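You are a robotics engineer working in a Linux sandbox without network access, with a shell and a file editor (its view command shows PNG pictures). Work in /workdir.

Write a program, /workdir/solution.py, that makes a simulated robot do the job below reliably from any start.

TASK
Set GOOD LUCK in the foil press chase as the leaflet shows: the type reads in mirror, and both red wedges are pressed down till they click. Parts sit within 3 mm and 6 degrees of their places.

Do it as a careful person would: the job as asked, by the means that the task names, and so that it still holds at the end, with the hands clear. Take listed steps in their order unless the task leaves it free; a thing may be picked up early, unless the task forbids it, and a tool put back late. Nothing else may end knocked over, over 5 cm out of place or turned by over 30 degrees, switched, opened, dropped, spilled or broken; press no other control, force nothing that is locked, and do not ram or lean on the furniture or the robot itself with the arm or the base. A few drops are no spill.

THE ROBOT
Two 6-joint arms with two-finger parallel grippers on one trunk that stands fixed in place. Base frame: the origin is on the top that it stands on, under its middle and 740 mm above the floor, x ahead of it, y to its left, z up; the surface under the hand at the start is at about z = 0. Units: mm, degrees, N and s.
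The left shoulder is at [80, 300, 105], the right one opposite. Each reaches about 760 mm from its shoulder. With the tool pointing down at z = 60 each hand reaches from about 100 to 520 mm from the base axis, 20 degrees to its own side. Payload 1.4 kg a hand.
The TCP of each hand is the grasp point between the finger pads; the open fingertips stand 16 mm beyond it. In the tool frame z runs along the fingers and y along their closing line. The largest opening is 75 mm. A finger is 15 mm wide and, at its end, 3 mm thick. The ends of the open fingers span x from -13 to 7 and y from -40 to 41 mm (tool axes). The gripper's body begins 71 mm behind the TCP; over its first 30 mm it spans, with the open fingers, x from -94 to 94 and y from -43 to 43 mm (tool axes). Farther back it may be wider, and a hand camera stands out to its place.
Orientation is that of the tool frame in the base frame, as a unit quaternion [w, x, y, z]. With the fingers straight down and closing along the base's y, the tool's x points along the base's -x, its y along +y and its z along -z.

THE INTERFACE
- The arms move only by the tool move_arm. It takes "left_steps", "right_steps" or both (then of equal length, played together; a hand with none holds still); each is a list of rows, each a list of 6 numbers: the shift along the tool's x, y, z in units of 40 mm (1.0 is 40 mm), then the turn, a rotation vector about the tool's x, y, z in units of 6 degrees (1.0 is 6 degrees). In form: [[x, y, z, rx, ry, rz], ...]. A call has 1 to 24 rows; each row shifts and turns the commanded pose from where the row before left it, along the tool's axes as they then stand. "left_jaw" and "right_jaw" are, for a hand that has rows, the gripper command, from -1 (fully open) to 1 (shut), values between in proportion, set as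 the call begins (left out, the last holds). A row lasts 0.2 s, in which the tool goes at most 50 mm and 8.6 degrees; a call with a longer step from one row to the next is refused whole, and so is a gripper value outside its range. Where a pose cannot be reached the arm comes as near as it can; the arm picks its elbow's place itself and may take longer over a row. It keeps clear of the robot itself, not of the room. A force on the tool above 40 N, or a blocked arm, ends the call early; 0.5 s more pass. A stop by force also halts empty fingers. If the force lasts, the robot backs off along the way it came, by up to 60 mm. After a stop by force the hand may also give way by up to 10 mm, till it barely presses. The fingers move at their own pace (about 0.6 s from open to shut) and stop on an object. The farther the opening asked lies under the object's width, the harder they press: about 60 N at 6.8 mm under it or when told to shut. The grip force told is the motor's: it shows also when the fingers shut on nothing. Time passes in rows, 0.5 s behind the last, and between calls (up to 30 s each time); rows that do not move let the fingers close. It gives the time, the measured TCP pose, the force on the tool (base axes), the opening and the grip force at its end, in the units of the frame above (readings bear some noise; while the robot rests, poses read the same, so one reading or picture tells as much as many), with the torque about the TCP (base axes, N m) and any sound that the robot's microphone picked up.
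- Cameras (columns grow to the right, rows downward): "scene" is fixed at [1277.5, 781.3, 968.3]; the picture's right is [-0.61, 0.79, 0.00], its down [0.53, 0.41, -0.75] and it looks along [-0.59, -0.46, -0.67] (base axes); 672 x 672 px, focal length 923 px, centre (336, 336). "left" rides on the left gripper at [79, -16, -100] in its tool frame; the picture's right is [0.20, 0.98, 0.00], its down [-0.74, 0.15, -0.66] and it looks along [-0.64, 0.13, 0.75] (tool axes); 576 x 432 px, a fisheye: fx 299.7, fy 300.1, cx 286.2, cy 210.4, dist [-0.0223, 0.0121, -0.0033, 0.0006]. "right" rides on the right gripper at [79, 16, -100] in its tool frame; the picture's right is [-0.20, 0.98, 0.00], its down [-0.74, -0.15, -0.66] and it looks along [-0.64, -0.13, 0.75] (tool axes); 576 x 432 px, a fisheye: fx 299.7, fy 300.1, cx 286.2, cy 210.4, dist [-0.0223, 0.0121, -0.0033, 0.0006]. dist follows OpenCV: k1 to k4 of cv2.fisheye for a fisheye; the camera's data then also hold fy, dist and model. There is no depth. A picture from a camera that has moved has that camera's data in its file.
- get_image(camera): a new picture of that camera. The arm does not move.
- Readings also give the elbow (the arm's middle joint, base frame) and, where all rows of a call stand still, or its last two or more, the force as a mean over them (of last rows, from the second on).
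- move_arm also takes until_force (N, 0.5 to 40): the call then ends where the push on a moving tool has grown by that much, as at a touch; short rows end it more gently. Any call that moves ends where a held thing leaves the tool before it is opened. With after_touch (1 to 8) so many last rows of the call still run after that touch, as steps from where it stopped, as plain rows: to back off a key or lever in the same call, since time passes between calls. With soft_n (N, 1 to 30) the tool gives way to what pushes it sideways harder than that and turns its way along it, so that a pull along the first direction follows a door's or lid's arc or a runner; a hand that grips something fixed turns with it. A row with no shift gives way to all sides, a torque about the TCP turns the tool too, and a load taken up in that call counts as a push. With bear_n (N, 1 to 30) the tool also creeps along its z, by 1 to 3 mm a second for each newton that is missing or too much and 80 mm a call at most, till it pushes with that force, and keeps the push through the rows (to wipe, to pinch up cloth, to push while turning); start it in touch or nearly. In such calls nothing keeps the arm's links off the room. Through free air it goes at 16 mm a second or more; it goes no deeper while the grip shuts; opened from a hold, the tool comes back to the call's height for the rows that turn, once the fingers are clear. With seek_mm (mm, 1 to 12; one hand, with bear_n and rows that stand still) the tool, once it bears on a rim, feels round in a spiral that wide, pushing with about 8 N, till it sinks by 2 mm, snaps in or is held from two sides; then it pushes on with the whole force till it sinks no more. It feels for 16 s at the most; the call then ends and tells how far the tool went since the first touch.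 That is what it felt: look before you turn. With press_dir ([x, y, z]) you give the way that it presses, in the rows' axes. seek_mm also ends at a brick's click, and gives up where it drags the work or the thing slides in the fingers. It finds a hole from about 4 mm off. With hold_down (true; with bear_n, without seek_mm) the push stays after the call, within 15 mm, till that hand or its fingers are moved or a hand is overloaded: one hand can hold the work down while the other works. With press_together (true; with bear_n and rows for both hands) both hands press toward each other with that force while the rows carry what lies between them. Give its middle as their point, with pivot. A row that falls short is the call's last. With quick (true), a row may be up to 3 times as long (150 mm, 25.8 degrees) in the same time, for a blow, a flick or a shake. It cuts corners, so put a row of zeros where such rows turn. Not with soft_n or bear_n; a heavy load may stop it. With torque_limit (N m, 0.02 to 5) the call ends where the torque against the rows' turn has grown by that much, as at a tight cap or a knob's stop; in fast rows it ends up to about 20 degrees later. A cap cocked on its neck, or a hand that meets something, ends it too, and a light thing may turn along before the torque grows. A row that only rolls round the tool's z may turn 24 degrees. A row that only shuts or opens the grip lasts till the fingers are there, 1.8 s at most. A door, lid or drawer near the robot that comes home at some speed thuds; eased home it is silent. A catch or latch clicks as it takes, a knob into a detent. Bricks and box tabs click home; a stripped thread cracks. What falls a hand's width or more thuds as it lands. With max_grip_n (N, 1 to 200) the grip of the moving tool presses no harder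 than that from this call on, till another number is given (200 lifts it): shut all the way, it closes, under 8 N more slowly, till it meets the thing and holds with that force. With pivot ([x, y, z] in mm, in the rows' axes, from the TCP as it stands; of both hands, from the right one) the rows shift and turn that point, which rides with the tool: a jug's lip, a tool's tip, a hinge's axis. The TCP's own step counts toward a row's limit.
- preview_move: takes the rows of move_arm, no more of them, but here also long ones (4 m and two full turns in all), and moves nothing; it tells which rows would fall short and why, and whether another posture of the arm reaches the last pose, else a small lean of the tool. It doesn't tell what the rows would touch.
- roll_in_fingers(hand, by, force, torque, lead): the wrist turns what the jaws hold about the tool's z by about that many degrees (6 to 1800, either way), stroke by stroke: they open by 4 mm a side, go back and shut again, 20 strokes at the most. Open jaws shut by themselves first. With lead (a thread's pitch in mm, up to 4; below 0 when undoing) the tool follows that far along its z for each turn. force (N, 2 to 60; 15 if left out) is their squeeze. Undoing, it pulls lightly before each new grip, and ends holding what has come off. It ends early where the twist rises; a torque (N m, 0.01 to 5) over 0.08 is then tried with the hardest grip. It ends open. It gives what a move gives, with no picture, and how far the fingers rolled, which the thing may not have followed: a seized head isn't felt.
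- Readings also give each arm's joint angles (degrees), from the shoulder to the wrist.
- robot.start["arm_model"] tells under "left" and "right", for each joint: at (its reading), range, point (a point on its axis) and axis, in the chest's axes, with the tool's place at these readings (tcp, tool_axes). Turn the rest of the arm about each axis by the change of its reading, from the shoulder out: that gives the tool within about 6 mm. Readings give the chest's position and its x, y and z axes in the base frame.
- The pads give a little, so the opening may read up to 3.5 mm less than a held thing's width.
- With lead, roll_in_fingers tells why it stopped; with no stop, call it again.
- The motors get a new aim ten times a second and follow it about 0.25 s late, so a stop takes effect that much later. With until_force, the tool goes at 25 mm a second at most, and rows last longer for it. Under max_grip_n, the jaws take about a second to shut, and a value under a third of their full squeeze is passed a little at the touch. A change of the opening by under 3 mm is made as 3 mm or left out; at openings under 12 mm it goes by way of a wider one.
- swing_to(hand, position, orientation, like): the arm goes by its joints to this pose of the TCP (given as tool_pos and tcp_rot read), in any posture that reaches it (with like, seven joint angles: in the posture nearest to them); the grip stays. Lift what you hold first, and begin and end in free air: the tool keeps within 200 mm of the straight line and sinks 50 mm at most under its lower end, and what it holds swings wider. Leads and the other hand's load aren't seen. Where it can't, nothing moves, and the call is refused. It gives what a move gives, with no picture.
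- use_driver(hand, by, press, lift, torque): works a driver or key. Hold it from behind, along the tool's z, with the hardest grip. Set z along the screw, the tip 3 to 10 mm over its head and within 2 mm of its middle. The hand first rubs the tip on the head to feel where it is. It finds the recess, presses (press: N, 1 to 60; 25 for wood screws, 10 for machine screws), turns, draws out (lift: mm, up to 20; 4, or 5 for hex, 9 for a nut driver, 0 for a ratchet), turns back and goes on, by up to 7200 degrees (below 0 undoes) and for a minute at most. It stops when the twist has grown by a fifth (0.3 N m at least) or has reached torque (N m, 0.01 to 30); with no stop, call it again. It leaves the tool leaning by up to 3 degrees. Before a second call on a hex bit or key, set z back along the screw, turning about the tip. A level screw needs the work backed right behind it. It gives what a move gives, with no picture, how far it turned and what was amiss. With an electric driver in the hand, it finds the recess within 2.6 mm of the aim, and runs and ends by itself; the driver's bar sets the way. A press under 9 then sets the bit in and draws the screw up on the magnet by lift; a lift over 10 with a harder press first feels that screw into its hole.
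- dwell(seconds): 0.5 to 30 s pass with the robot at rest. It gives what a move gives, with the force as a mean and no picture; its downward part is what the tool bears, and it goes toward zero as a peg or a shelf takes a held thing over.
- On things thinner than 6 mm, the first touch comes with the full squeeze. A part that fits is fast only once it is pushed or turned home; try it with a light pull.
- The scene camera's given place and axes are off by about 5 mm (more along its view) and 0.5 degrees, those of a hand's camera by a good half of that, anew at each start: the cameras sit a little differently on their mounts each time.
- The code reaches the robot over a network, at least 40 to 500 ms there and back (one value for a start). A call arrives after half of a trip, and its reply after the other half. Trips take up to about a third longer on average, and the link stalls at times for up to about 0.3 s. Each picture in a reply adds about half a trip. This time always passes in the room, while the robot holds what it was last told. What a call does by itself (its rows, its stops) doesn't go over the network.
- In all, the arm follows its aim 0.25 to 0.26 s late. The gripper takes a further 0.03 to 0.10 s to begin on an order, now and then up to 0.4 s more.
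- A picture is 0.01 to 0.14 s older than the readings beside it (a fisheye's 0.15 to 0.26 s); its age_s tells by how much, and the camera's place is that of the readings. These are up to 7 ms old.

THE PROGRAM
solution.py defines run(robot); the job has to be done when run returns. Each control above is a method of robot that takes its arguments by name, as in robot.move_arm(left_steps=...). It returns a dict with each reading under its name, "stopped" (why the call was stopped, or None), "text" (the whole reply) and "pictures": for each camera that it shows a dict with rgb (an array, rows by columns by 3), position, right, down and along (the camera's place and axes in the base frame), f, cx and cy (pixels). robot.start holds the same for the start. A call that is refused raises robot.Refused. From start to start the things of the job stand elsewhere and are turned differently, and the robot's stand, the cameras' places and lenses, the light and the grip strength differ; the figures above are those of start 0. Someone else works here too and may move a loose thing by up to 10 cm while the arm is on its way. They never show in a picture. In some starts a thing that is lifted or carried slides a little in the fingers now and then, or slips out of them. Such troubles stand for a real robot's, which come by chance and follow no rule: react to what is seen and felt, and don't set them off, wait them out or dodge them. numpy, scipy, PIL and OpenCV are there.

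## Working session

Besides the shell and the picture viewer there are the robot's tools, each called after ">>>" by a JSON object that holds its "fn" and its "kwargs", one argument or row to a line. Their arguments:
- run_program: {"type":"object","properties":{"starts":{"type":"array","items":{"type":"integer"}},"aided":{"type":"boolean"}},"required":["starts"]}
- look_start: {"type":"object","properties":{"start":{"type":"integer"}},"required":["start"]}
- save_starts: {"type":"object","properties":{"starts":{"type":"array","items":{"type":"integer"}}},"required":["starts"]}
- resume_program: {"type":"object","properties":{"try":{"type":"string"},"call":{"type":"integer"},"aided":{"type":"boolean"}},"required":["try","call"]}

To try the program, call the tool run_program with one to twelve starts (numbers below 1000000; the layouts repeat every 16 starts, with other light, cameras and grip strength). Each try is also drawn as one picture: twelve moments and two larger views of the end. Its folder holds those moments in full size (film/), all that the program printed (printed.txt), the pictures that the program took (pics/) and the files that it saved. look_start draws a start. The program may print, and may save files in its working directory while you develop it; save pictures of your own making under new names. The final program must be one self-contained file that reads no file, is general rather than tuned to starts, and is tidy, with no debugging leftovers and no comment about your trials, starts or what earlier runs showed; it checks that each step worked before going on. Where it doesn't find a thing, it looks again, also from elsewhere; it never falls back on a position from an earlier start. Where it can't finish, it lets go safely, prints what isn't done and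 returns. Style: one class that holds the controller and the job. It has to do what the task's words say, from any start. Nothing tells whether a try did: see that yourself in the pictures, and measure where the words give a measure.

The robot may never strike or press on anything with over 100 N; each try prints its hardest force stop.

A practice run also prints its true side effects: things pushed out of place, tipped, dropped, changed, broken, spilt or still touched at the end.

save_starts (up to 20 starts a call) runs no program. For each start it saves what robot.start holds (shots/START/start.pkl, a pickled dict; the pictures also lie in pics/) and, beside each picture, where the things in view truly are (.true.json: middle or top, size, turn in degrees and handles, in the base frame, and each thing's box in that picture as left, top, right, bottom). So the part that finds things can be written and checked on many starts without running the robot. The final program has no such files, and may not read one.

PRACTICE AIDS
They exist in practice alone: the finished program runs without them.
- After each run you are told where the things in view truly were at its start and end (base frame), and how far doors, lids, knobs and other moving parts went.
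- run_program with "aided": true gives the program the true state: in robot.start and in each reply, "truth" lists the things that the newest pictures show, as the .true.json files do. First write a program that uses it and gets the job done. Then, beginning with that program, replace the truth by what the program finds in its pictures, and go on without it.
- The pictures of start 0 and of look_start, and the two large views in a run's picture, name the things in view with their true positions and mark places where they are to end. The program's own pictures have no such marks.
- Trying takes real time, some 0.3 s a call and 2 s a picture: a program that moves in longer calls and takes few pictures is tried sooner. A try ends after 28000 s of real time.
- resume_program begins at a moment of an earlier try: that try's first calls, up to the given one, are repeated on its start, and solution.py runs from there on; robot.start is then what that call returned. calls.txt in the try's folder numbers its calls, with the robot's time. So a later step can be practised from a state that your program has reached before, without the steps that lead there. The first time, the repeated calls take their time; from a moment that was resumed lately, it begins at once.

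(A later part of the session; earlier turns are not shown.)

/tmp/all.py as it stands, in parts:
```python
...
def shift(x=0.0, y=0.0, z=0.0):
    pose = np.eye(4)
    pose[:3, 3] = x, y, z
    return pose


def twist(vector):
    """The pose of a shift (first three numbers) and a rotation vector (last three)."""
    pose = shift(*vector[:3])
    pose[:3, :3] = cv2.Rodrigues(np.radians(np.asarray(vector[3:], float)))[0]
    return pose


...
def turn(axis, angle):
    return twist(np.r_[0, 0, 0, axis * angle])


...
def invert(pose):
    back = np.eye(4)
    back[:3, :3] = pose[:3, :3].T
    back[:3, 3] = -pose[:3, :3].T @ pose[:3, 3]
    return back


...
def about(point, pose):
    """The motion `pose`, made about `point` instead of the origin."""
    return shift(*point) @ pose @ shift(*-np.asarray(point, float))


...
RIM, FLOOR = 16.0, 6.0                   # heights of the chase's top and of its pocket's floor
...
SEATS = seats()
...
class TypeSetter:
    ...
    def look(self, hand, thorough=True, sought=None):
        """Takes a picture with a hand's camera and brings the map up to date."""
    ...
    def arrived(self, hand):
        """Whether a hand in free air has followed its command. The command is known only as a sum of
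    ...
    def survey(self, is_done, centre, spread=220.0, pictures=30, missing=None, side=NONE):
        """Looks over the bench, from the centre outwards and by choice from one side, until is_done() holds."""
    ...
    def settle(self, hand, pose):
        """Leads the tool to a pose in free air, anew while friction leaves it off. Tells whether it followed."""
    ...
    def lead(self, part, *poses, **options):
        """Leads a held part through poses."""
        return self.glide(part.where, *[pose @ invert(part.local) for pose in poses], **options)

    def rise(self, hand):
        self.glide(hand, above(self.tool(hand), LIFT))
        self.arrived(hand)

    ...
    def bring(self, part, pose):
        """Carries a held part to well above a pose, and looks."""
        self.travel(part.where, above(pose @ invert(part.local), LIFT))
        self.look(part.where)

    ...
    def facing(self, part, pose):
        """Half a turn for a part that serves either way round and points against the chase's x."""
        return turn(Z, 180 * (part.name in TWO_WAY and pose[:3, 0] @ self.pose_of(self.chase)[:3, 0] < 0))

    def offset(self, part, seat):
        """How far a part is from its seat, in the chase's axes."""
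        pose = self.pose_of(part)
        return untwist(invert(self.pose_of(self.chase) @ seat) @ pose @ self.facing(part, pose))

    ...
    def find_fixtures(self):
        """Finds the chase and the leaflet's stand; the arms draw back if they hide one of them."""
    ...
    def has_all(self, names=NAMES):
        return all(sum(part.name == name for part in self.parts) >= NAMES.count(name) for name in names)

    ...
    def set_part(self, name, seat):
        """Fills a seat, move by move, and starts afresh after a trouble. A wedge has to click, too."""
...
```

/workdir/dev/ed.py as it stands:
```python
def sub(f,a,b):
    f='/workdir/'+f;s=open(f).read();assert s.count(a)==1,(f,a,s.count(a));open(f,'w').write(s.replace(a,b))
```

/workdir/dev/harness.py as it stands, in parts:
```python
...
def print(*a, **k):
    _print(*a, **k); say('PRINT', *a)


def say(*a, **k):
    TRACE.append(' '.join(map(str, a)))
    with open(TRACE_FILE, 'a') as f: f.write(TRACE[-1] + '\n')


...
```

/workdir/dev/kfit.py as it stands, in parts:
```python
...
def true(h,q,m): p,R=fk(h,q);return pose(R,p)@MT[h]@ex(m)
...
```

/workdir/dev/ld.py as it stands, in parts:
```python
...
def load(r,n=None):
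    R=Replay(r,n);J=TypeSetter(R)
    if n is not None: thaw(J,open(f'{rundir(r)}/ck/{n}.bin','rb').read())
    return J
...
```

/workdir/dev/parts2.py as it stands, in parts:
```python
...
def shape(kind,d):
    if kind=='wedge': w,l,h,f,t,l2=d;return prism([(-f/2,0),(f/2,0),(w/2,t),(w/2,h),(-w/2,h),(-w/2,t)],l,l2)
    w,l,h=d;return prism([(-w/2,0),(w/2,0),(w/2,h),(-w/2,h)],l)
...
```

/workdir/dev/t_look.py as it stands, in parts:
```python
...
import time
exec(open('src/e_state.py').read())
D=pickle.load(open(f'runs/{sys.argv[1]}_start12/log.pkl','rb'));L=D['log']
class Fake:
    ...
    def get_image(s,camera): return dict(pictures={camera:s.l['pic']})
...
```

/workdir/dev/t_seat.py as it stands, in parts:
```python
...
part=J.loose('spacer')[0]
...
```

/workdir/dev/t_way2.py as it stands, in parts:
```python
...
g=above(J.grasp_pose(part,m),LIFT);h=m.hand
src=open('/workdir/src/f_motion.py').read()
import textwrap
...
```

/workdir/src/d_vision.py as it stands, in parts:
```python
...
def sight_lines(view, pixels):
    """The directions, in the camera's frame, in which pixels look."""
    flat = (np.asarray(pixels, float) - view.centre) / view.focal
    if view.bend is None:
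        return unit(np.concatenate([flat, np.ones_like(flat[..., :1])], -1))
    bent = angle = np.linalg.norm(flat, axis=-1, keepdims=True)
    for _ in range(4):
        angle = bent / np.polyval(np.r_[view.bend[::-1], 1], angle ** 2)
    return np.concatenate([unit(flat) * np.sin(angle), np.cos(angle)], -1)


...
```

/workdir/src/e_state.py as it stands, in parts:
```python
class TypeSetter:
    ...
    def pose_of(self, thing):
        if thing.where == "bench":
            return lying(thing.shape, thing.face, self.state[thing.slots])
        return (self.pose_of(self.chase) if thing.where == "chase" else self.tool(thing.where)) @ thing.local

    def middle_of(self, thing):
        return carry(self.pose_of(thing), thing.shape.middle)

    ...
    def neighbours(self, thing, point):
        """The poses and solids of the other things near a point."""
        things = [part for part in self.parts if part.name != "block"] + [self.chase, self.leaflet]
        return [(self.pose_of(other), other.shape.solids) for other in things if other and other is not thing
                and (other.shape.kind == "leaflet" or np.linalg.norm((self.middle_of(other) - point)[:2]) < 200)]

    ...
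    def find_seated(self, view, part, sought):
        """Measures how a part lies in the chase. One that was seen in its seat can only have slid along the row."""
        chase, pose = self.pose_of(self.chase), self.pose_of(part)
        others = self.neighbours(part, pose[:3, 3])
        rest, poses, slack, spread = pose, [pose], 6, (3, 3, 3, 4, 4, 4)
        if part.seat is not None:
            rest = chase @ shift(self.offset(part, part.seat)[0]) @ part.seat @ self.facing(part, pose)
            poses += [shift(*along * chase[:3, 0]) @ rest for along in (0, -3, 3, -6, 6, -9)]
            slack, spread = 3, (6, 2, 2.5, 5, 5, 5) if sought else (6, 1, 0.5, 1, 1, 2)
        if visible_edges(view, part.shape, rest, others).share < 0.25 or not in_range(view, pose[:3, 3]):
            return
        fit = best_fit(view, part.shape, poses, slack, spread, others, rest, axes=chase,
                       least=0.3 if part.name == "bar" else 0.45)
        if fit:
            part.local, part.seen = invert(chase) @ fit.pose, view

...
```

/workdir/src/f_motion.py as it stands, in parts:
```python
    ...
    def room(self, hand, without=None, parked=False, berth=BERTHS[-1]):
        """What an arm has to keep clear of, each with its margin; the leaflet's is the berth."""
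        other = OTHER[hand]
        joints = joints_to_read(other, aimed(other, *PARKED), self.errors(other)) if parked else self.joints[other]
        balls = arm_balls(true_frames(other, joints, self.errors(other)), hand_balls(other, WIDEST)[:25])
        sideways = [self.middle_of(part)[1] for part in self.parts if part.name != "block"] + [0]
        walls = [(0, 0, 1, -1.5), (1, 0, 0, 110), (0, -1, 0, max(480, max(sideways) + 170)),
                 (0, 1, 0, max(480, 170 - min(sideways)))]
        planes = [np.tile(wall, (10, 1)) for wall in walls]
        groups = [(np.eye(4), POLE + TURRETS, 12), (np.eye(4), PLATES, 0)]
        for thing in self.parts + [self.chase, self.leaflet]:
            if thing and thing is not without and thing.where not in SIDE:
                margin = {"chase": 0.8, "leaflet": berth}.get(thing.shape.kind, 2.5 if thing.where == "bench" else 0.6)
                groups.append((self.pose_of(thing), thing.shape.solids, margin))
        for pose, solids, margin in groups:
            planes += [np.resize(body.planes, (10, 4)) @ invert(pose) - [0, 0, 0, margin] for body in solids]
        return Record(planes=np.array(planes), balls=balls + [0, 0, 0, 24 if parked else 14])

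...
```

```bash
cd /workdir && cp -r src dev/src_ctx12a && cat > /tmp/e1.py <<'EOF'
exec(open('/workdir/dev/ed.py').read())
sub('src/e_state.py','''    def middle_of(self, thing):
''','''    def rest_of(self, thing):
        """A thing's pose; one that is set can only have slid along its row."""
        pose = self.pose_of(thing)
        if thing.seat is None:
            return pose
        return self.pose_of(self.chase) @ shift(self.offset(thing, thing.seat)[0]) @ thing.seat @ self.facing(thing, pose)

    def middle_of(self, thing):
''')
sub('src/e_state.py','''        """Measures how a part lies in the chase. One that was seen in its seat can only have slid along the row."""
        chase, pose = self.pose_of(self.chase), self.pose_of(part)
        others = self.neighbours(part, pose[:3, 3])
        rest, poses, slack, spread = pose, [pose], 6, (3, 3, 3, 4, 4, 4)
        if part.seat is not None:
            rest = chase @ shift(self.offset(part, part.seat)[0]) @ part.seat @ self.facing(part, pose)
''','''        """Measures how a part lies in the chase."""
        chase, pose, rest = self.pose_of(self.chase), self.pose_of(part), self.rest_of(part)
        others = self.neighbours(part, pose[:3, 3])
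        poses, slack, spread = [pose], 6, (3, 3, 3, 4, 4, 4)
        if part.seat is not None:
''')
sub('src/e_state.py','''        pose = self.pose_of(thing)
        if thing.seat is None:
            return pose
        return self.pose_of(self.chase) @ shift(self.offset(thing, thing.seat)[0]) @ thing.seat @ self.facing(thing, pose)
''','''        pose, seat = self.pose_of(thing), thing.seat
        if seat is None:
            return pose
        return self.pose_of(self.chase) @ shift(self.offset(thing, seat)[0]) @ seat @ self.facing(thing, pose)
''')
sub('src/f_motion.py','groups.append((self.pose_of(thing), thing.shape.solids, margin))','groups.append((self.rest_of(thing), thing.shape.solids, margin))')
EOF
python /tmp/e1.py && dev/py dev/t_seat.py | tail -n 16 && python - <<'EOF'
import json,glob
f=sorted(glob.glob('/workdir/shots/*/pics/*scene.true.json'))[0]
d=json.load(open(f)); d=d if isinstance(d,list) else d.get('things',d)
for t in d:
    if 'bar' in t['name'] or 'chase' in t['name']: print(t)
EOF
cat dev/build.py
```

```text
wedge bench [172.3 188.4   7. ]
U bench [101.4  77.8  10.9]
bar chase [447.4 164.   10.7]
chase [446.42 163.9  179.87] leaflet [476.24 -55.16 179.6 ] forbidden {'left': [], 'right': []} dead {'left': [], 'right': []}
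left 0 258 [(1.2, 4544), (1.2, 1074), (1.2, 4501), (1.2, 6108), (0.7, 4543), (0.7, 1073)]
[[ -1.     0.     0.   397.07]
 [  0.     1.     0.   142.02]
 [  0.     0.    -1.    33.3 ]
 [  0.     0.     0.     1.  ]]
left 180 258 [(1.2, 4489), (1.2, 1063), (1.2, 4542), (1.2, 6165), (0.7, 4488), (0.7, 1062)]
[[ -1.     0.     0.   397.07]
 [  0.     1.     0.   142.02]
 [  0.     0.    -1.    33.3 ]
 [  0.     0.     0.     1.  ]]
right 0 0 []
right 180 0 []
{'name': 'line spacing bar', 'centre': [796.0, 248.0, 5.0], 'size': [129.0, 18.0, 10.0], 'yaw': -29.0, 'tilt': 0, 'foot_top_z': [0.0, 10.0], 'box': [186, 509, 287, 557]}
"""build.py [final] | [exp=FILE] [ck=RUN/ck/N.bin]"""
import sys,glob,base64,os
a=dict(x.split('=') if '=' in x else (x,1) for x in sys.argv[1:])
s=''
for f in sorted(glob.glob('/workdir/src/[a-z]_*.py')):
    t=open(f).read().strip('\n')
    s+=('' if not s else '\n' if t[0]==' ' else '\n\n')+t+'\n'
if 'final' not in a:
    s+=open('/workdir/dev/harness.py').read()
    if 'exp' in a: s+='\n\n'+open(a['exp']).read()
    if 'ck' in a: s+=f"\nSTATE={base64.b64encode(open(a['ck'],'rb').read())!r}\nSTATE_CALL={int(os.path.basename(a['ck'])[:-4])}\n"
    else: s+='\nSTATE=None\n'
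open('/workdir/solution.py','w').write(s);compile(s,'solution.py','exec');print(len(s.splitlines()),'lines')
```

```bash
cd /workdir && cat > dev/x17.py <<'EOF'
def variants(v):
    d = RIM - FLOOR; low = d - 5; Z0 = (0, 0, 0)
    head = [(s, Z0) for s in ((-3, -3, d + 3, 8, 3.5, 0), (-3, -3, low + .5, 8, 3.5, 0), (5, 5, low, 8, 3.5, 0), (4, 1.5, low, 8, 0, 1.2), (3, 3, low - 1, 8, 0, -1.2))]
    if v == 'A': return head + [((0, 0, low - 2, 0, 0, 0), Z0), ((0, 0, -4, 0, 0, 0), Z0)]
    if v == 'B': return head + [((3, 1, low - 3, 4, -1, 0), Z0), ((3, 0, -3, 0, 0, 0), Z0), ((0, 0, -3, 0, 0, 0), Z0)]
    if v == 'C': return head + [((0, 0, low - 2, 4, -1, 0), (2.5, 1, -1)), ((0, 0, 0, 0, 0, 0), (2.5, 0, -3)), ((0, 0, 0, 0, 0, 0), (0, 0, -2))]
    if v == 'D': return [((-3, -3, d + 3, 8, 3.5, 0), Z0), ((-3, -3, d - 3, 8, 3.5, 0), (0, 0, -1.5)), ((1, 1, d - 4, 8, 3.5, 0), (2, 2.5, -1.5)),
                         ((0, 0, d - 5, 8, 0, 1.2), (2.5, 1, -1.5)), ((0, 0, d - 6, 8, -1, -1.2), (2.5, 1.5, -1.5)), ((0, 0, 2, 2, 0, 0), (2.5, 0, -2)),
                         ((0, 0, 0, 0, 0, 0), (1.5, 0, -3)), ((0, 0, 0, 0, 0, 0), (0, 0, -2))]


def trial(J, part, seat, v, err):
    hand, side, way = part.where, 1, J.facing(part, J.pose_of(part))
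    pivot = np.array([1, side, 0]) * part.shape.size / 2
    entry = variants(v)

    def pose_at(x, y, z, roll, pitch, yaw):
        tilt = turn(Z, side * yaw) @ turn(Y, pitch) @ turn(X, -side * roll)
        return J.pose_of(J.chase) @ seat @ shift(x, side * y, z) @ about(pivot, tilt) @ twist(err) @ way
    J.lead(part, shift(z=13) @ pose_at(*entry[0][0]), pose_at(*entry[0][0]))
    J.arrived(hand); J.look(hand, False)
    J.settle(hand, pose_at(*entry[0][0]) @ invert(part.local))
    c0 = [t for t in J.robot.truth if 'chase' in t['name']]
    fmax = 0
    for stage, f in entry[1:]:
        J.lead(part, pose_at(*stage), step=2.5, force=J.pose_of(J.chase)[:3, :3] @ f)
        fmax = max(fmax, np.linalg.norm(J.reply[hand + '_wrist_force']))
    off = J.offset(part, seat)
    J.robot.get_image(camera=hand)
    T = {k: t for t in J.robot.truth for k in ('bar', 'chase') if k in t['name']}
    b, c = T.get('bar'), T.get('chase')
    rel = b and c and (turn(Z, -c['yaw'])[:3, :3] @ (np.array(b['centre']) - [*c['centre'][:2], 11])).round(1)
    say('TRIAL', v, 'err', np.array(err).round(1), 'read', off[:3].round(1), 'true', rel, b and b['foot_top_z'], 'F', round(fmax, 1), 'chase', c and c0 and (np.array(c['centre']) - c0[0]['centre'])[:2])
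    J.rise(hand); J.look(hand)


def experiment(J):
    J.find_fixtures()
    J.survey(lambda: J.has_all(['bar']), J.middle_of(J.chase))
    old = J.insert
    rng = np.random.default_rng(int(abs(J.state[J.chase.slots][0]) * 100))
    def insert(part, seat, goal):
        J.bring(part, goal)
        for k in range(3):
            err = rng.uniform(-1, 1, 6) * [1.5, 1, 1, 0, 2.5, 0.6] * (k > 0)
            if k == 2: err[4] = 2.5
            for v in rng.permutation(list('ABCD')): trial(J, part, seat, v, err)
        raise KeyboardInterrupt
    J.insert = insert
    try: J.set_part(*SEATS[0])
    except KeyboardInterrupt: pass
EOF
python dev/build.py exp=dev/x17.py
```

```text
2486 lines
```

>>> {"fn": "run_program", "kwargs": {
  "starts": [173,102,109,96,131,135,138,140],
  "aided": true
}}

```text
start 173: the program ran to its end; ended at 12 s after 8 calls; force stops 0; side effects: none; picture: runs/050_start173/film.png
truly, at the start (base frame, mm): line spacing bar middle [589.0, 315.0, 5.0], turned -9.0 degrees; end spacer middle [309.0, 220.0, 10.0], turned 20.0 degrees; letter g type block middle [514.0, 72.0, 12.0], turned 160.0 degrees; letter o type block middle [449.0, 331.0, 12.0], turned -107.0 degrees; letter o type block middle [471.0, 287.0, 12.0], turned 73.0 degrees; letter d type block middle [230.0, 323.0, 12.0], turned 87.0 degrees; end spacer middle [307.0, 115.0, 10.0], turned 172.0 degrees; letter l type block middle [659.0, 187.0, 12.0], turned 104.0 degrees; letter u type block middle [65.0, 123.0, 12.0], turned -174.0 degrees; letter c type block middle [753.0, 182.0, 12.0], turned 179.0 degrees; letter k type block middle [711.0, 153.0, 12.0], turned 99.0 degrees; locking wedge middle [113.0, 43.0, 7.0], turned 131.0 degrees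; locking wedge middle [137.0, 183.0, 7.0], turned -154.0 degrees; leaflet middle [440.0, -133.0, 133.0], turned 171.0 degrees; letter t type block middle [230.0, 140.0, 12.0], turned 176.0 degrees; letter e type block middle [610.0, 200.0, 12.0], turned 180.0 degrees
truly, at the end (base frame, mm): line spacing bar middle [589.0, 315.0, 5.0], turned -9.0 degrees; end spacer middle [309.0, 220.0, 10.0], turned 20.0 degrees; letter g type block middle [514.0, 72.0, 12.0], turned 160.0 degrees; letter o type block middle [449.0, 331.0, 12.0], turned -107.0 degrees; letter o type block middle [471.0, 287.0, 12.0], turned 73.0 degrees; letter d type block middle [230.0, 323.0, 12.0], turned 87.0 degrees; end spacer middle [307.0, 115.0, 10.0], turned 172.0 degrees; letter l type block middle [659.0, 187.0, 12.0], turned 104.0 degrees; letter u type block middle [65.0, 123.0, 12.0], turned -174.0 degrees; letter c type block middle [753.0, 182.0, 12.0], turned 179.0 degrees; letter k type block middle [711.0, 153.0, 12.0], turned 99.0 degrees; locking wedge middle [137.0, 183.0, 7.0], turned -154.0 degrees; letter e type block middle [610.0, 200.0, 12.0], turned 180.0 degrees; leaflet middle [440.0, -133.0, 133.0], turned 171.0 degrees; leaflet middle [450.0, -571.0, 133.0], turned 0.0 degrees
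^^^
  File "solution.py", line 2483, in experiment
    try: J.set_part(*SEATS[0])
         ~~~~~~~~~~^^^^^^^^^^^
  File "solution.py", line 2389, in set_part
    checkpoint(J); J.dev_seat = a[1]
    ~~~~~~~~~~^^^
  File "solution.py", line 2372, in checkpoint
    open(f'ck/{J.robot.n}.bin', 'wb').write(freeze(J)); say(f'[{J.robot.n}] checkpoint')
                                            ~~~~~~^^^
  File "solution.py", line 2359, in freeze
    return zlib.compress(pickle.dumps(d), 1)
                         ~~~~~~~~~~~~^^^
AttributeError: Can't get local object 'experiment.<locals>.insert'

start 102: the program ran to its end; ended at 65 s after 31 calls; force stops 0; side effects: none; picture: runs/050_start102/film.png
truly, at the start (base frame, mm): line spacing bar middle [126.0, -69.0, 5.0], turned 91.0 degrees; end spacer middle [373.0, -320.0, 10.0], turned -36.0 degrees; letter g type block middle [330.0, -336.0, 12.0], turned 103.0 degrees; letter o type block middle [300.0, 166.0, 12.0], turned -97.0 degrees; letter o type block middle [217.0, -102.0, 12.0], turned -66.0 degrees; letter d type block middle [261.0, -463.0, 12.0], turned 83.0 degrees; letter l type block middle [391.0, -147.0, 12.0], turned -136.0 degrees; letter u type block middle [442.0, -254.0, 12.0], turned -41.0 degrees; letter c type block middle [138.0, 68.0, 12.0], turned 83.0 degrees; letter k type block middle [204.0, -37.0, 12.0], turned 148.0 degrees; locking wedge middle [426.0, -374.0, 7.0], turned 112.0 degrees; locking wedge middle [199.0, -548.0, 7.0], turned 119.0 degrees; letter t type block middle [310.0, -420.0, 12.0], turned -94.0 degrees; leaflet middle [611.0, -250.0, 133.0], turned -78.0 degrees; letter e type block middle [250.0, -40.0, 12.0], turned -90.0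 degrees
truly, at the end (base frame, mm): line spacing bar middle [126.0, -69.0, 5.0], turned 91.0 degrees; end spacer middle [373.0, -320.0, 10.0], turned -36.0 degrees; letter g type block middle [330.0, -336.0, 12.0], turned 103.0 degrees; letter o type block middle [300.0, 166.0, 12.0], turned -97.0 degrees; letter o type block middle [217.0, -102.0, 12.0], turned -66.0 degrees; letter d type block middle [261.0, -463.0, 12.0], turned 83.0 degrees; end spacer middle [142.0, -241.0, 10.0], turned -102.0 degrees; letter l type block middle [391.0, -147.0, 12.0], turned -136.0 degrees; letter u type block middle [442.0, -254.0, 12.0], turned -41.0 degrees; letter c type block middle [138.0, 68.0, 12.0], turned 83.0 degrees; letter k type block middle [204.0, -37.0, 12.0], turned 148.0 degrees; locking wedge middle [426.0, -374.0, 7.0], turned 112.0 degrees; locking wedge middle [199.0, -548.0, 7.0], turned 119.0 degrees; letter e type block middle [250.0, -40.0, 12.0], turned -90.0 degrees; letter t type block middle [310.0, -420.0, 12.0], turned -94.0 degrees; leaflet middle [611.0, -250.0, 133.0], turned -78.0 degrees
^^^
  File "solution.py", line 2483, in experiment
    try: J.set_part(*SEATS[0])
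         ~~~~~~~~~~^^^^^^^^^^^
  File "solution.py", line 2389, in set_part
    checkpoint(J); J.dev_seat = a[1]
    ~~~~~~~~~~^^^
  File "solution.py", line 2372, in checkpoint
    open(f'ck/{J.robot.n}.bin', 'wb').write(freeze(J)); say(f'[{J.robot.n}] checkpoint')
                                            ~~~~~~^^^
  File "solution.py", line 2359, in freeze
    return zlib.compress(pickle.dumps(d), 1)
                         ~~~~~~~~~~~~^^^
AttributeError: Can't get local object 'experiment.<locals>.insert'

start 109: the program ran to its end; ended at 12 s after 8 calls; force stops 0; side effects: none; picture: runs/050_start109/film.png
truly, at the start (base frame, mm): line spacing bar middle [589.0, 315.0, 5.0], turned -9.0 degrees; end spacer middle [309.0, 220.0, 10.0], turned 20.0 degrees; letter g type block middle [514.0, 72.0, 12.0], turned 160.0 degrees; letter o type block middle [449.0, 331.0, 12.0], turned -107.0 degrees; letter o type block middle [471.0, 287.0, 12.0], turned 73.0 degrees; letter d type block middle [230.0, 323.0, 12.0], turned 87.0 degrees; end spacer middle [307.0, 115.0, 10.0], turned 172.0 degrees; letter l type block middle [659.0, 187.0, 12.0], turned 104.0 degrees; letter u type block middle [65.0, 123.0, 12.0], turned -174.0 degrees; letter c type block middle [753.0, 182.0, 12.0], turned 179.0 degrees; letter k type block middle [711.0, 153.0, 12.0], turned 99.0 degrees; locking wedge middle [113.0, 43.0, 7.0], turned 131.0 degrees; locking wedge middle [137.0, 183.0, 7.0], turned -154.0 degrees; leaflet middle [440.0, -133.0, 133.0], turned 171.0 degrees; letter t type block middle [230.0, 140.0, 12.0], turned 176.0 degrees; letter e type block middle [610.0, 200.0, 12.0], turned 180.0 degrees
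truly, at the end (base frame, mm): line spacing bar middle [589.0, 315.0, 5.0], turned -9.0 degrees; end spacer middle [309.0, 220.0, 10.0], turned 20.0 degrees; letter g type block middle [514.0, 72.0, 12.0], turned 160.0 degrees; letter o type block middle [449.0, 331.0, 12.0], turned -107.0 degrees; letter o type block middle [471.0, 287.0, 12.0], turned 73.0 degrees; letter d type block middle [230.0, 323.0, 12.0], turned 87.0 degrees; end spacer middle [307.0, 115.0, 10.0], turned 172.0 degrees; letter l type block middle [659.0, 187.0, 12.0], turned 104.0 degrees; letter c type block middle [753.0, 182.0, 12.0], turned 179.0 degrees; letter k type block middle [711.0, 153.0, 12.0], turned 99.0 degrees; locking wedge middle [137.0, 183.0, 7.0], turned -154.0 degrees; letter e type block middle [610.0, 200.0, 12.0], turned 180.0 degrees; leaflet middle [440.0, -133.0, 133.0], turned 171.0 degrees; leaflet middle [450.0, -571.0, 133.0], turned 0.0 degrees
^^^
  File "solution.py", line 2483, in experiment
    try: J.set_part(*SEATS[0])
         ~~~~~~~~~~^^^^^^^^^^^
  File "solution.py", line 2389, in set_part
    checkpoint(J); J.dev_seat = a[1]
    ~~~~~~~~~~^^^
  File "solution.py", line 2372, in checkpoint
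    open(f'ck/{J.robot.n}.bin', 'wb').write(freeze(J)); say(f'[{J.robot.n}] checkpoint')
                                            ~~~~~~^^^
  File "solution.py", line 2359, in freeze
    return zlib.compress(pickle.dumps(d), 1)
                         ~~~~~~~~~~~~^^^
AttributeError: Can't get local object 'experiment.<locals>.insert'

start 96: the program ran to its end; ended at 33 s after 18 calls; force stops 0; side effects: none; picture: runs/050_start96/film.png
truly, at the start (base frame, mm): line spacing bar middle [796.0, 248.0, 5.0], turned -29.0 degrees; end spacer middle [299.0, 209.0, 10.0], turned 18.0 degrees; letter g type block middle [501.0, 42.0, 12.0], turned -46.0 degrees; letter o type block middle [703.0, 166.0, 12.0], turned -119.0 degrees; letter o type block middle [338.0, -5.0, 12.0], turned -145.0 degrees; letter d type block middle [445.0, 78.0, 12.0], turned 150.0 degrees; end spacer middle [220.0, 56.0, 10.0], turned 100.0 degrees; letter l type block middle [490.0, 345.0, 12.0], turned -11.0 degrees; letter u type block middle [105.0, 79.0, 12.0], turned 27.0 degrees; letter c type block middle [551.0, 95.0, 12.0], turned -80.0 degrees; letter k type block middle [652.0, 7.0, 12.0], turned -165.0 degrees; locking wedge middle [175.0, 189.0, 7.0], turned -71.0 degrees; locking wedge middle [350.0, 264.0, 7.0], turned 55.0 degrees; leaflet middle [479.0, -148.0, 133.0], turned 180.0 degrees; letter t type block middle [230.0, 140.0, 12.0], turned 176.0 degrees; letter e type block middle [610.0, 200.0, 12.0], turned 180.0 degrees
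truly, at the end (base frame, mm): line spacing bar middle [796.0, 248.0, 5.0], turned -29.0 degrees; letter g type block middle [501.0, 42.0, 12.0], turned -46.0 degrees; letter o type block middle [703.0, 166.0, 12.0], turned -119.0 degrees; letter o type block middle [338.0, -5.0, 12.0], turned -145.0 degrees; letter d type block middle [445.0, 78.0, 12.0], turned 150.0 degrees; end spacer middle [220.0, 56.0, 10.0], turned 100.0 degrees; letter l type block middle [490.0, 345.0, 12.0], turned -11.0 degrees; letter u type block middle [105.0, 79.0, 12.0], turned 27.0 degrees; letter c type block middle [551.0, 95.0, 12.0], turned -80.0 degrees; letter k type block middle [652.0, 7.0, 12.0], turned -165.0 degrees; locking wedge middle [350.0, 264.0, 7.0], turned 55.0 degrees; letter e type block middle [610.0, 200.0, 12.0], turned 180.0 degrees; leaflet middle [479.0, -148.0, 133.0], turned 180.0 degrees; leaflet middle [450.0, -571.0, 133.0], turned 0.0 degrees
^^^
  File "solution.py", line 2483, in experiment
    try: J.set_part(*SEATS[0])
         ~~~~~~~~~~^^^^^^^^^^^
  File "solution.py", line 2389, in set_part
    checkpoint(J); J.dev_seat = a[1]
    ~~~~~~~~~~^^^
  File "solution.py", line 2372, in checkpoint
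    open(f'ck/{J.robot.n}.bin', 'wb').write(freeze(J)); say(f'[{J.robot.n}] checkpoint')
                                            ~~~~~~^^^
  File "solution.py", line 2359, in freeze
    return zlib.compress(pickle.dumps(d), 1)
                         ~~~~~~~~~~~~^^^
AttributeError: Can't get local object 'experiment.<locals>.insert'

start 131: the program ran to its end; ended at 45 s after 23 calls; force stops 0; side effects: none; picture: runs/050_start131/film.png
truly, at the start (base frame, mm): line spacing bar middle [204.0, 118.0, 5.0], turned -29.0 degrees; end spacer middle [449.0, -510.0, 10.0], turned 30.0 degrees; letter g type block middle [308.0, -87.0, 12.0], turned 57.0 degrees; letter o type block middle [112.0, -30.0, 12.0], turned -150.0 degrees; letter o type block middle [466.0, -347.0, 12.0], turned -165.0 degrees; letter d type block middle [619.0, -521.0, 12.0], turned -119.0 degrees; end spacer middle [460.0, -158.0, 10.0], turned -2.0 degrees; letter l type block middle [162.0, -111.0, 12.0], turned 34.0 degrees; letter u type block middle [555.0, -245.0, 12.0], turned -148.0 degrees; letter c type block middle [497.0, -187.0, 12.0], turned -74.0 degrees; letter k type block middle [352.0, -57.0, 12.0], turned 169.0 degrees; locking wedge middle [707.0, -346.0, 7.0], turned 90.0 degrees; locking wedge middle [473.0, -560.0, 7.0], turned -27.0 degrees; letter t type block middle [516.0, -361.0, 12.0], turned -49.0 degrees; leaflet middle [513.0, 58.0, 133.0], turned -49.0 degrees; letter e type block middle [205.0, -134.0, 12.0], turned -45.0 degrees
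truly, at the end (base frame, mm): line spacing bar middle [204.0, 118.0, 5.0], turned -29.0 degrees; end spacer middle [449.0, -510.0, 10.0], turned 30.0 degrees; letter g type block middle [308.0, -87.0, 12.0], turned 57.0 degrees; letter o type block middle [112.0, -30.0, 12.0], turned -150.0 degrees; letter d type block middle [619.0, -521.0, 12.0], turned -119.0 degrees; end spacer middle [460.0, -158.0, 10.0], turned -2.0 degrees; letter l type block middle [162.0, -111.0, 12.0], turned 34.0 degrees; letter c type block middle [497.0, -187.0, 12.0], turned -74.0 degrees; letter k type block middle [352.0, -57.0, 12.0], turned 169.0 degrees; locking wedge middle [707.0, -346.0, 7.0], turned 90.0 degrees; locking wedge middle [473.0, -560.0, 7.0], turned -27.0 degrees; letter e type block middle [205.0, -134.0, 12.0], turned -45.0 degrees; leaflet middle [513.0, 58.0, 133.0], turned -49.0 degrees
^^^
  File "solution.py", line 2483, in experiment
    try: J.set_part(*SEATS[0])
         ~~~~~~~~~~^^^^^^^^^^^
  File "solution.py", line 2389, in set_part
    checkpoint(J); J.dev_seat = a[1]
    ~~~~~~~~~~^^^
  File "solution.py", line 2372, in checkpoint
    open(f'ck/{J.robot.n}.bin', 'wb').write(freeze(J)); say(f'[{J.robot.n}] checkpoint')
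                                            ~~~~~~^^^
  File "solution.py", line 2359, in freeze
    return zlib.compress(pickle.dumps(d), 1)
                         ~~~~~~~~~~~~^^^
AttributeError: Can't get local object 'experiment.<locals>.insert'

start 135: the program ran to its end; ended at 21 s after 10 calls; force stops 0; side effects: none; picture: runs/050_start135/film.png
truly, at the start (base frame, mm): line spacing bar middle [424.0, 496.0, 5.0], turned -135.0 degrees; end spacer middle [414.0, -17.0, 10.0], turned 5.0 degrees; letter g type block middle [154.0, 171.0, 12.0], turned -42.0 degrees; letter o type block middle [412.0, 124.0, 12.0], turned -165.0 degrees; letter d type block middle [335.0, -30.0, 12.0], turned -80.0 degrees; end spacer middle [243.0, -208.0, 10.0], turned 147.0 degrees; letter l type block middle [418.0, 245.0, 12.0], turned 2.0 degrees; letter u type block middle [165.0, -199.0, 12.0], turned 5.0 degrees; letter c type block middle [361.0, 242.0, 12.0], turned 175.0 degrees; letter k type block middle [284.0, 392.0, 12.0], turned 56.0 degrees; locking wedge middle [423.0, 58.0, 7.0], turned 58.0 degrees; locking wedge middle [408.0, 191.0, 7.0], turned 66.0 degrees; letter e type block middle [250.0, 260.0, 12.0], turned -90.0 degrees; letter t type block middle [310.0, -120.0, 12.0], turned -94.0 degrees; leaflet middle [572.0, 133.0, 133.0], turned -93.0 degrees
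truly, at the end (base frame, mm): line spacing bar middle [424.0, 496.0, 5.0], turned -135.0 degrees; end spacer middle [414.0, -17.0, 10.0], turned 5.0 degrees; letter g type block middle [154.0, 171.0, 12.0], turned -42.0 degrees; letter o type block middle [412.0, 124.0, 12.0], turned -165.0 degrees; letter o type block middle [185.0, -278.0, 12.0], turned 119.0 degrees; letter d type block middle [335.0, -30.0, 12.0], turned -80.0 degrees; end spacer middle [243.0, -208.0, 10.0], turned 147.0 degrees; letter l type block middle [418.0, 245.0, 12.0], turned 2.0 degrees; letter u type block middle [165.0, -199.0, 12.0], turned 5.0 degrees; letter c type block middle [361.0, 242.0, 12.0], turned 175.0 degrees; letter k type block middle [284.0, 392.0, 12.0], turned 56.0 degrees; locking wedge middle [423.0, 58.0, 7.0], turned 58.0 degrees; locking wedge middle [408.0, 191.0, 7.0], turned 66.0 degrees; letter e type block middle [250.0, 260.0, 12.0], turned -90.0 degrees; letter t type block middle [310.0, -120.0, 12.0], turned -94.0 degrees; leaflet middle [572.0, 133.0, 133.0], turned -93.0 degrees
^^^
  File "solution.py", line 2483, in experiment
    try: J.set_part(*SEATS[0])
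         ~~~~~~~~~~^^^^^^^^^^^
  File "solution.py", line 2389, in set_part
    checkpoint(J); J.dev_seat = a[1]
    ~~~~~~~~~~^^^
  File "solution.py", line 2372, in checkpoint
    open(f'ck/{J.robot.n}.bin', 'wb').write(freeze(J)); say(f'[{J.robot.n}] checkpoint')
                                            ~~~~~~^^^
  File "solution.py", line 2359, in freeze
    return zlib.compress(pickle.dumps(d), 1)
                         ~~~~~~~~~~~~^^^
AttributeError: Can't get local object 'experiment.<locals>.insert'

start 138: the program ran to its end; ended at 41 s after 24 calls; force stops 0; side effects: none; picture: runs/050_start138/film.png
truly, at the start (base frame, mm): line spacing bar middle [154.0, 209.0, 5.0], turned 66.0 degrees; end spacer middle [235.0, -243.0, 10.0], turned -150.0 degrees; letter g type block middle [462.0, -47.0, 12.0], turned -24.0 degrees; letter o type block middle [378.0, -13.0, 12.0], turned -111.0 degrees; letter o type block middle [306.0, -333.0, 12.0], turned -131.0 degrees; letter d type block middle [81.0, -58.0, 12.0], turned 113.0 degrees; end spacer middle [410.0, -297.0, 10.0], turned -148.0 degrees; letter l type block middle [425.0, -1.0, 12.0], turned 88.0 degrees; letter u type block middle [369.0, -130.0, 12.0], turned -48.0 degrees; letter c type block middle [405.0, 118.0, 12.0], turned 6.0 degrees; letter k type block middle [189.0, 1.0, 12.0], turned -166.0 degrees; locking wedge middle [240.0, -133.0, 7.0], turned 167.0 degrees; locking wedge middle [194.0, -194.0, 7.0], turned 21.0 degrees; letter t type block middle [310.0, -220.0, 12.0], turned -94.0 degrees; letter e type block middle [250.0, 160.0, 12.0], turned -90.0 degrees; leaflet middle [610.0, 50.0, 133.0], turned -86.0 degrees
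truly, at the end (base frame, mm): line spacing bar middle [154.0, 209.0, 5.0], turned 66.0 degrees; end spacer middle [235.0, -243.0, 10.0], turned -150.0 degrees; letter g type block middle [462.0, -47.0, 12.0], turned -24.0 degrees; letter o type block middle [378.0, -13.0, 12.0], turned -111.0 degrees; letter o type block middle [306.0, -333.0, 12.0], turned -131.0 degrees; letter d type block middle [81.0, -58.0, 12.0], turned 113.0 degrees; end spacer middle [410.0, -297.0, 10.0], turned -148.0 degrees; letter l type block middle [425.0, -1.0, 12.0], turned 88.0 degrees; letter u type block middle [369.0, -130.0, 12.0], turned -48.0 degrees; letter k type block middle [189.0, 1.0, 12.0], turned -166.0 degrees; locking wedge middle [240.0, -133.0, 7.0], turned 167.0 degrees; locking wedge middle [194.0, -194.0, 7.0], turned 21.0 degrees; letter t type block middle [310.0, -220.0, 12.0], turned -94.0 degrees; letter e type block middle [250.0, 160.0, 12.0], turned -90.0 degrees; leaflet middle [610.0, 50.0, 133.0], turned -86.0 degrees
^^^
  File "solution.py", line 2483, in experiment
    try: J.set_part(*SEATS[0])
         ~~~~~~~~~~^^^^^^^^^^^
  File "solution.py", line 2389, in set_part
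    checkpoint(J); J.dev_seat = a[1]
    ~~~~~~~~~~^^^
  File "solution.py", line 2372, in checkpoint
    open(f'ck/{J.robot.n}.bin', 'wb').write(freeze(J)); say(f'[{J.robot.n}] checkpoint')
                                            ~~~~~~^^^
  File "solution.py", line 2359, in freeze
    return zlib.compress(pickle.dumps(d), 1)
                         ~~~~~~~~~~~~^^^
AttributeError: Can't get local object 'experiment.<locals>.insert'

start 140: the program ran to its end; ended at 27 s after 13 calls; force stops 0; side effects: none; picture: runs/050_start140/film.png
truly, at the start (base frame, mm): line spacing bar middle [194.0, 108.0, 5.0], turned -89.0 degrees; end spacer middle [258.0, -254.0, 10.0], turned 103.0 degrees; letter g type block middle [123.0, 125.0, 12.0], turned 86.0 degrees; letter o type block middle [380.0, 276.0, 12.0], turned -63.0 degrees; letter o type block middle [336.0, -297.0, 12.0], turned 175.0 degrees; letter d type block middle [226.0, -138.0, 12.0], turned 38.0 degrees; end spacer middle [305.0, 143.0, 10.0], turned 33.0 degrees; letter l type block middle [226.0, -210.0, 12.0], turned -44.0 degrees; letter u type block middle [392.0, -2.0, 12.0], turned -164.0 degrees; letter c type block middle [139.0, 198.0, 12.0], turned -12.0 degrees; letter k type block middle [223.0, 328.0, 12.0], turned -169.0 degrees; locking wedge middle [378.0, -102.0, 7.0], turned 116.0 degrees; locking wedge middle [352.0, -193.0, 7.0], turned 171.0 degrees; letter t type block middle [310.0, -220.0, 12.0], turned -94.0 degrees; letter e type block middle [250.0, 160.0, 12.0], turned -90.0 degrees; leaflet middle [554.0, 3.0, 133.0], turned -83.0 degrees
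truly, at the end (base frame, mm): line spacing bar middle [194.0, 108.0, 5.0], turned -89.0 degrees; end spacer middle [258.0, -254.0, 10.0], turned 103.0 degrees; letter g type block middle [123.0, 125.0, 12.0], turned 86.0 degrees; letter o type block middle [380.0, 276.0, 12.0], turned -63.0 degrees; letter o type block middle [336.0, -297.0, 12.0], turned 175.0 degrees; letter d type block middle [226.0, -138.0, 12.0], turned 38.0 degrees; end spacer middle [305.0, 143.0, 10.0], turned 33.0 degrees; letter l type block middle [226.0, -210.0, 12.0], turned -44.0 degrees; letter u type block middle [392.0, -2.0, 12.0], turned -164.0 degrees; letter c type block middle [139.0, 198.0, 12.0], turned -12.0 degrees; letter k type block middle [223.0, 328.0, 12.0], turned -169.0 degrees; locking wedge middle [378.0, -102.0, 7.0], turned 116.0 degrees; locking wedge middle [352.0, -193.0, 7.0], turned 171.0 degrees; letter e type block middle [250.0, 160.0, 12.0], turned -90.0 degrees; letter t type block middle [310.0, -220.0, 12.0], turned -94.0 degrees; leaflet middle [554.0, 3.0, 133.0], turned -83.0 degrees
^^^
  File "solution.py", line 2483, in experiment
    try: J.set_part(*SEATS[0])
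         ~~~~~~~~~~^^^^^^^^^^^
  File "solution.py", line 2389, in set_part
    checkpoint(J); J.dev_seat = a[1]
    ~~~~~~~~~~^^^
  File "solution.py", line 2372, in checkpoint
    open(f'ck/{J.robot.n}.bin', 'wb').write(freeze(J)); say(f'[{J.robot.n}] checkpoint')
                                            ~~~~~~^^^
  File "solution.py", line 2359, in freeze
    return zlib.compress(pickle.dumps(d), 1)
                         ~~~~~~~~~~~~^^^
AttributeError: Can't get local object 'experiment.<locals>.insert'
```

```bash
cd /workdir && python - <<'EOF'
s=open('dev/x17.py').read()
s=s.replace("    old = J.insert\n","").replace("def insert(part, seat, goal):","def insert(J, part, seat, goal):").replace("J.insert = insert","TypeSetter.insert = insert")
open('dev/x17.py','w').write(s)
EOF
python dev/build.py exp=dev/x17.py
```

```text
2485 lines
```

>>> {"fn": "run_program", "kwargs": {
  "starts": [173],
  "aided": true
}}

```text
start 173: the program ran to its end; ended at 236 s after 177 calls; force stops 0; side effects: type bar is still touched; picture: runs/051_start173/film.png
truly, at the start (base frame, mm): line spacing bar middle [589.0, 315.0, 5.0], turned -9.0 degrees; end spacer middle [309.0, 220.0, 10.0], turned 20.0 degrees; letter g type block middle [514.0, 72.0, 12.0], turned 160.0 degrees; letter o type block middle [449.0, 331.0, 12.0], turned -107.0 degrees; letter o type block middle [471.0, 287.0, 12.0], turned 73.0 degrees; letter d type block middle [230.0, 323.0, 12.0], turned 87.0 degrees; end spacer middle [307.0, 115.0, 10.0], turned 172.0 degrees; letter l type block middle [659.0, 187.0, 12.0], turned 104.0 degrees; letter u type block middle [65.0, 123.0, 12.0], turned -174.0 degrees; letter c type block middle [753.0, 182.0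, 12.0], turned 179.0 degrees; letter k type block middle [711.0, 153.0, 12.0], turned 99.0 degrees; locking wedge middle [113.0, 43.0, 7.0], turned 131.0 degrees; locking wedge middle [137.0, 183.0, 7.0], turned -154.0 degrees; leaflet middle [440.0, -133.0, 133.0], turned 171.0 degrees; letter t type block middle [230.0, 140.0, 12.0], turned 176.0 degrees; letter e type block middle [610.0, 200.0, 12.0], turned 180.0 degrees
truly, at the end (base frame, mm): line spacing bar middle [440.0, 166.0, 48.0], turned 0.0 degrees; end spacer middle [309.0, 220.0, 10.0], turned 20.0 degrees; letter g type block middle [514.0, 72.0, 12.0], turned 160.0 degrees; letter o type block middle [449.0, 331.0, 12.0], turned -107.0 degrees; letter o type block middle [471.0, 287.0, 12.0], turned 73.0 degrees; letter d type block middle [230.0, 323.0, 12.0], turned 87.0 degrees; letter l type block middle [659.0, 187.0, 12.0], turned 104.0 degrees; letter u type block middle [65.0, 123.0, 12.0], turned -174.0 degrees; letter c type block middle [753.0, 182.0, 12.0], turned 179.0 degrees; letter k type block middle [711.0, 153.0, 12.0], turned 99.0 degrees; locking wedge middle [137.0, 183.0, 7.0], turned -154.0 degrees; letter e type block middle [610.0, 200.0, 12.0], turned 180.0 degrees; leaflet middle [440.0, -133.0, 133.0], turned 171.0 degrees; leaflet middle [450.0, -571.0, 133.0], turned 0.0 degrees
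```

```bash
cd /workdir; grep -E 'TRIAL|raised|Error|!!' runs/051*/trace.txt | cut -c1-200 | head -30
```

```text
TRIAL A err [ 0. -0.  0.  0.  0. -0.] read [-1.7 -0.8 -1.4] true None [6.0, 16.0] F 2.7 chase None
TRIAL B err [ 0. -0.  0.  0.  0. -0.] read [-1.1 -1.3 -0.3] true None [6.0, 18.0] F 3.4 chase None
TRIAL C err [ 0. -0.  0.  0.  0. -0.] read [ 0.5 -0.6  0.1] true None [6.0, 22.0] F 5.9 chase None
TRIAL D err [ 0. -0.  0.  0.  0. -0.] read [-0.3 -0.1 -1.7] true None [6.0, 18.0] F 5.1 chase None
TRIAL C err [-1.4  0.1 -0.9  0.   0.6 -0. ] read [-0.6  0.3 -2. ] true None [6.0, 17.0] F 5.8 chase None
TRIAL A err [-1.4  0.1 -0.9  0.   0.6 -0. ] read [-7.   0.4  4.3] true None [9.0, 27.0] F 3.1 chase None
TRIAL B err [-1.4  0.1 -0.9  0.   0.6 -0. ] read [-5.7 -0.1  3.9] true None [7.0, 27.0] F 2.9 chase None
TRIAL D err [-1.4  0.1 -0.9  0.   0.6 -0. ] read [-0.4 -0.9 -1.8] true None [6.0, 17.0] F 4.6 chase None
TRIAL C err [-0.6  0.9  0.8  0.   2.5  0.3] read [-0.6 -0.1  0.7] true None [6.0, 22.0] F 5.1 chase None
TRIAL D err [-0.6  0.9  0.8  0.   2.5  0.3] read [-0.6 -0.5  0.3] true None [6.0, 23.0] F 4.8 chase None
TRIAL A err [-0.6  0.9  0.8  0.   2.5  0.3] read [-1.8 -1.   1.3] true None [6.0, 24.0] F 6.3 chase None
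TRIAL B err [-0.6  0.9  0.8  0.   2.5  0.3] read [-1.2 -0.5  3.1] true None [6.0, 27.0] F 3.8 chase None
```

```bash
cd /workdir && python - <<'EOF'
s=open('dev/x17.py').read()
s=s.replace("\n\n\ndef trial","""
    if v == 'E': return [((-3, -3, d + 3, 8, 3.5, 0), Z0), ((-3, -3, d - 3, 8, 3.5, 0), (0, 0, -1.5)), ((1, 1, d - 4, 8, 3.5, 0), (2, 2.5, -1.5)),
                         ((0, 0, d - 5, 8, 0, 1.2), (2.5, 1, -1.5)), ((0, 0, d - 6, 4, 0, -1.2), (2.5, 1.5, -1.5)), ((0, 0, 2, 0, 0, 0), (3, -1, -2)),
                         ((0, 0, 0, 0, 0, 0), (2.5, 1, -3)), ((0, 0, 0, 0, 0, 0), (0, 0, -2))]


def trial""")
a=s.index("    c0 = [t for"); b=s.index("    fmax = 0"); s=s[:a]+s[b:]
a=s.index("    T = {k: t"); b=s.index("    J.rise(hand); J.look(hand)")
s=s[:a]+"""    b = next((t for t in J.robot.truth if 'bar' in t['name']), None)
    say('TRIAL', v, 'err', np.array(err).round(1), 'read', off[:3].round(1), 'true', b and (b['centre'], b['yaw'], b['foot_top_z']), 'F', round(fmax, 1))
"""+s[b:]
s=s.replace("range(3):\n            err = rng.uniform(-1, 1, 6) * [1.5, 1, 1, 0, 2.5, 0.6] * (k > 0)\n            if k == 2: err[4] = 2.5","range(4):\n            err = rng.uniform(-1, 1, 6) * [0.7, 1.3, 1, 0, 2.5, 0.6] + [(0, -2, 2, -1)[k], 0, 0, 0, 0, 0]").replace("list('ABCD')","list('ACDE')")
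open('dev/x17.py','w').write(s)
EOF
sed -n 14,60p dev/x17.py; python dev/build.py exp=dev/x17.py
```

```text
def trial(J, part, seat, v, err):
    hand, side, way = part.where, 1, J.facing(part, J.pose_of(part))
    pivot = np.array([1, side, 0]) * part.shape.size / 2
    entry = variants(v)

    def pose_at(x, y, z, roll, pitch, yaw):
        tilt = turn(Z, side * yaw) @ turn(Y, pitch) @ turn(X, -side * roll)
        return J.pose_of(J.chase) @ seat @ shift(x, side * y, z) @ about(pivot, tilt) @ twist(err) @ way
    J.lead(part, shift(z=13) @ pose_at(*entry[0][0]), pose_at(*entry[0][0]))
    J.arrived(hand); J.look(hand, False)
    J.settle(hand, pose_at(*entry[0][0]) @ invert(part.local))
    fmax = 0
    for stage, f in entry[1:]:
        J.lead(part, pose_at(*stage), step=2.5, force=J.pose_of(J.chase)[:3, :3] @ f)
        fmax = max(fmax, np.linalg.norm(J.reply[hand + '_wrist_force']))
    off = J.offset(part, seat)
    J.robot.get_image(camera=hand)
    b = next((t for t in J.robot.truth if 'bar' in t['name']), None)
    say('TRIAL', v, 'err', np.array(err).round(1), 'read', off[:3].round(1), 'true', b and (b['centre'], b['yaw'], b['foot_top_z']), 'F', round(fmax, 1))
    J.rise(hand); J.look(hand)


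def experiment(J):
    J.find_fixtures()
    J.survey(lambda: J.has_all(['bar']), J.middle_of(J.chase))
    rng = np.random.default_rng(int(abs(J.state[J.chase.slots][0]) * 100))
    def insert(J, part, seat, goal):
        J.bring(part, goal)
        for k in range(4):
            err = rng.uniform(-1, 1, 6) * [0.7, 1.3, 1, 0, 2.5, 0.6] + [(0, -2, 2, -1)[k], 0, 0, 0, 0, 0]
            for v in rng.permutation(list('ACDE')): trial(J, part, seat, v, err)
        raise KeyboardInterrupt
    TypeSetter.insert = insert
    try: J.set_part(*SEATS[0])
    except KeyboardInterrupt: pass
2484 lines
```

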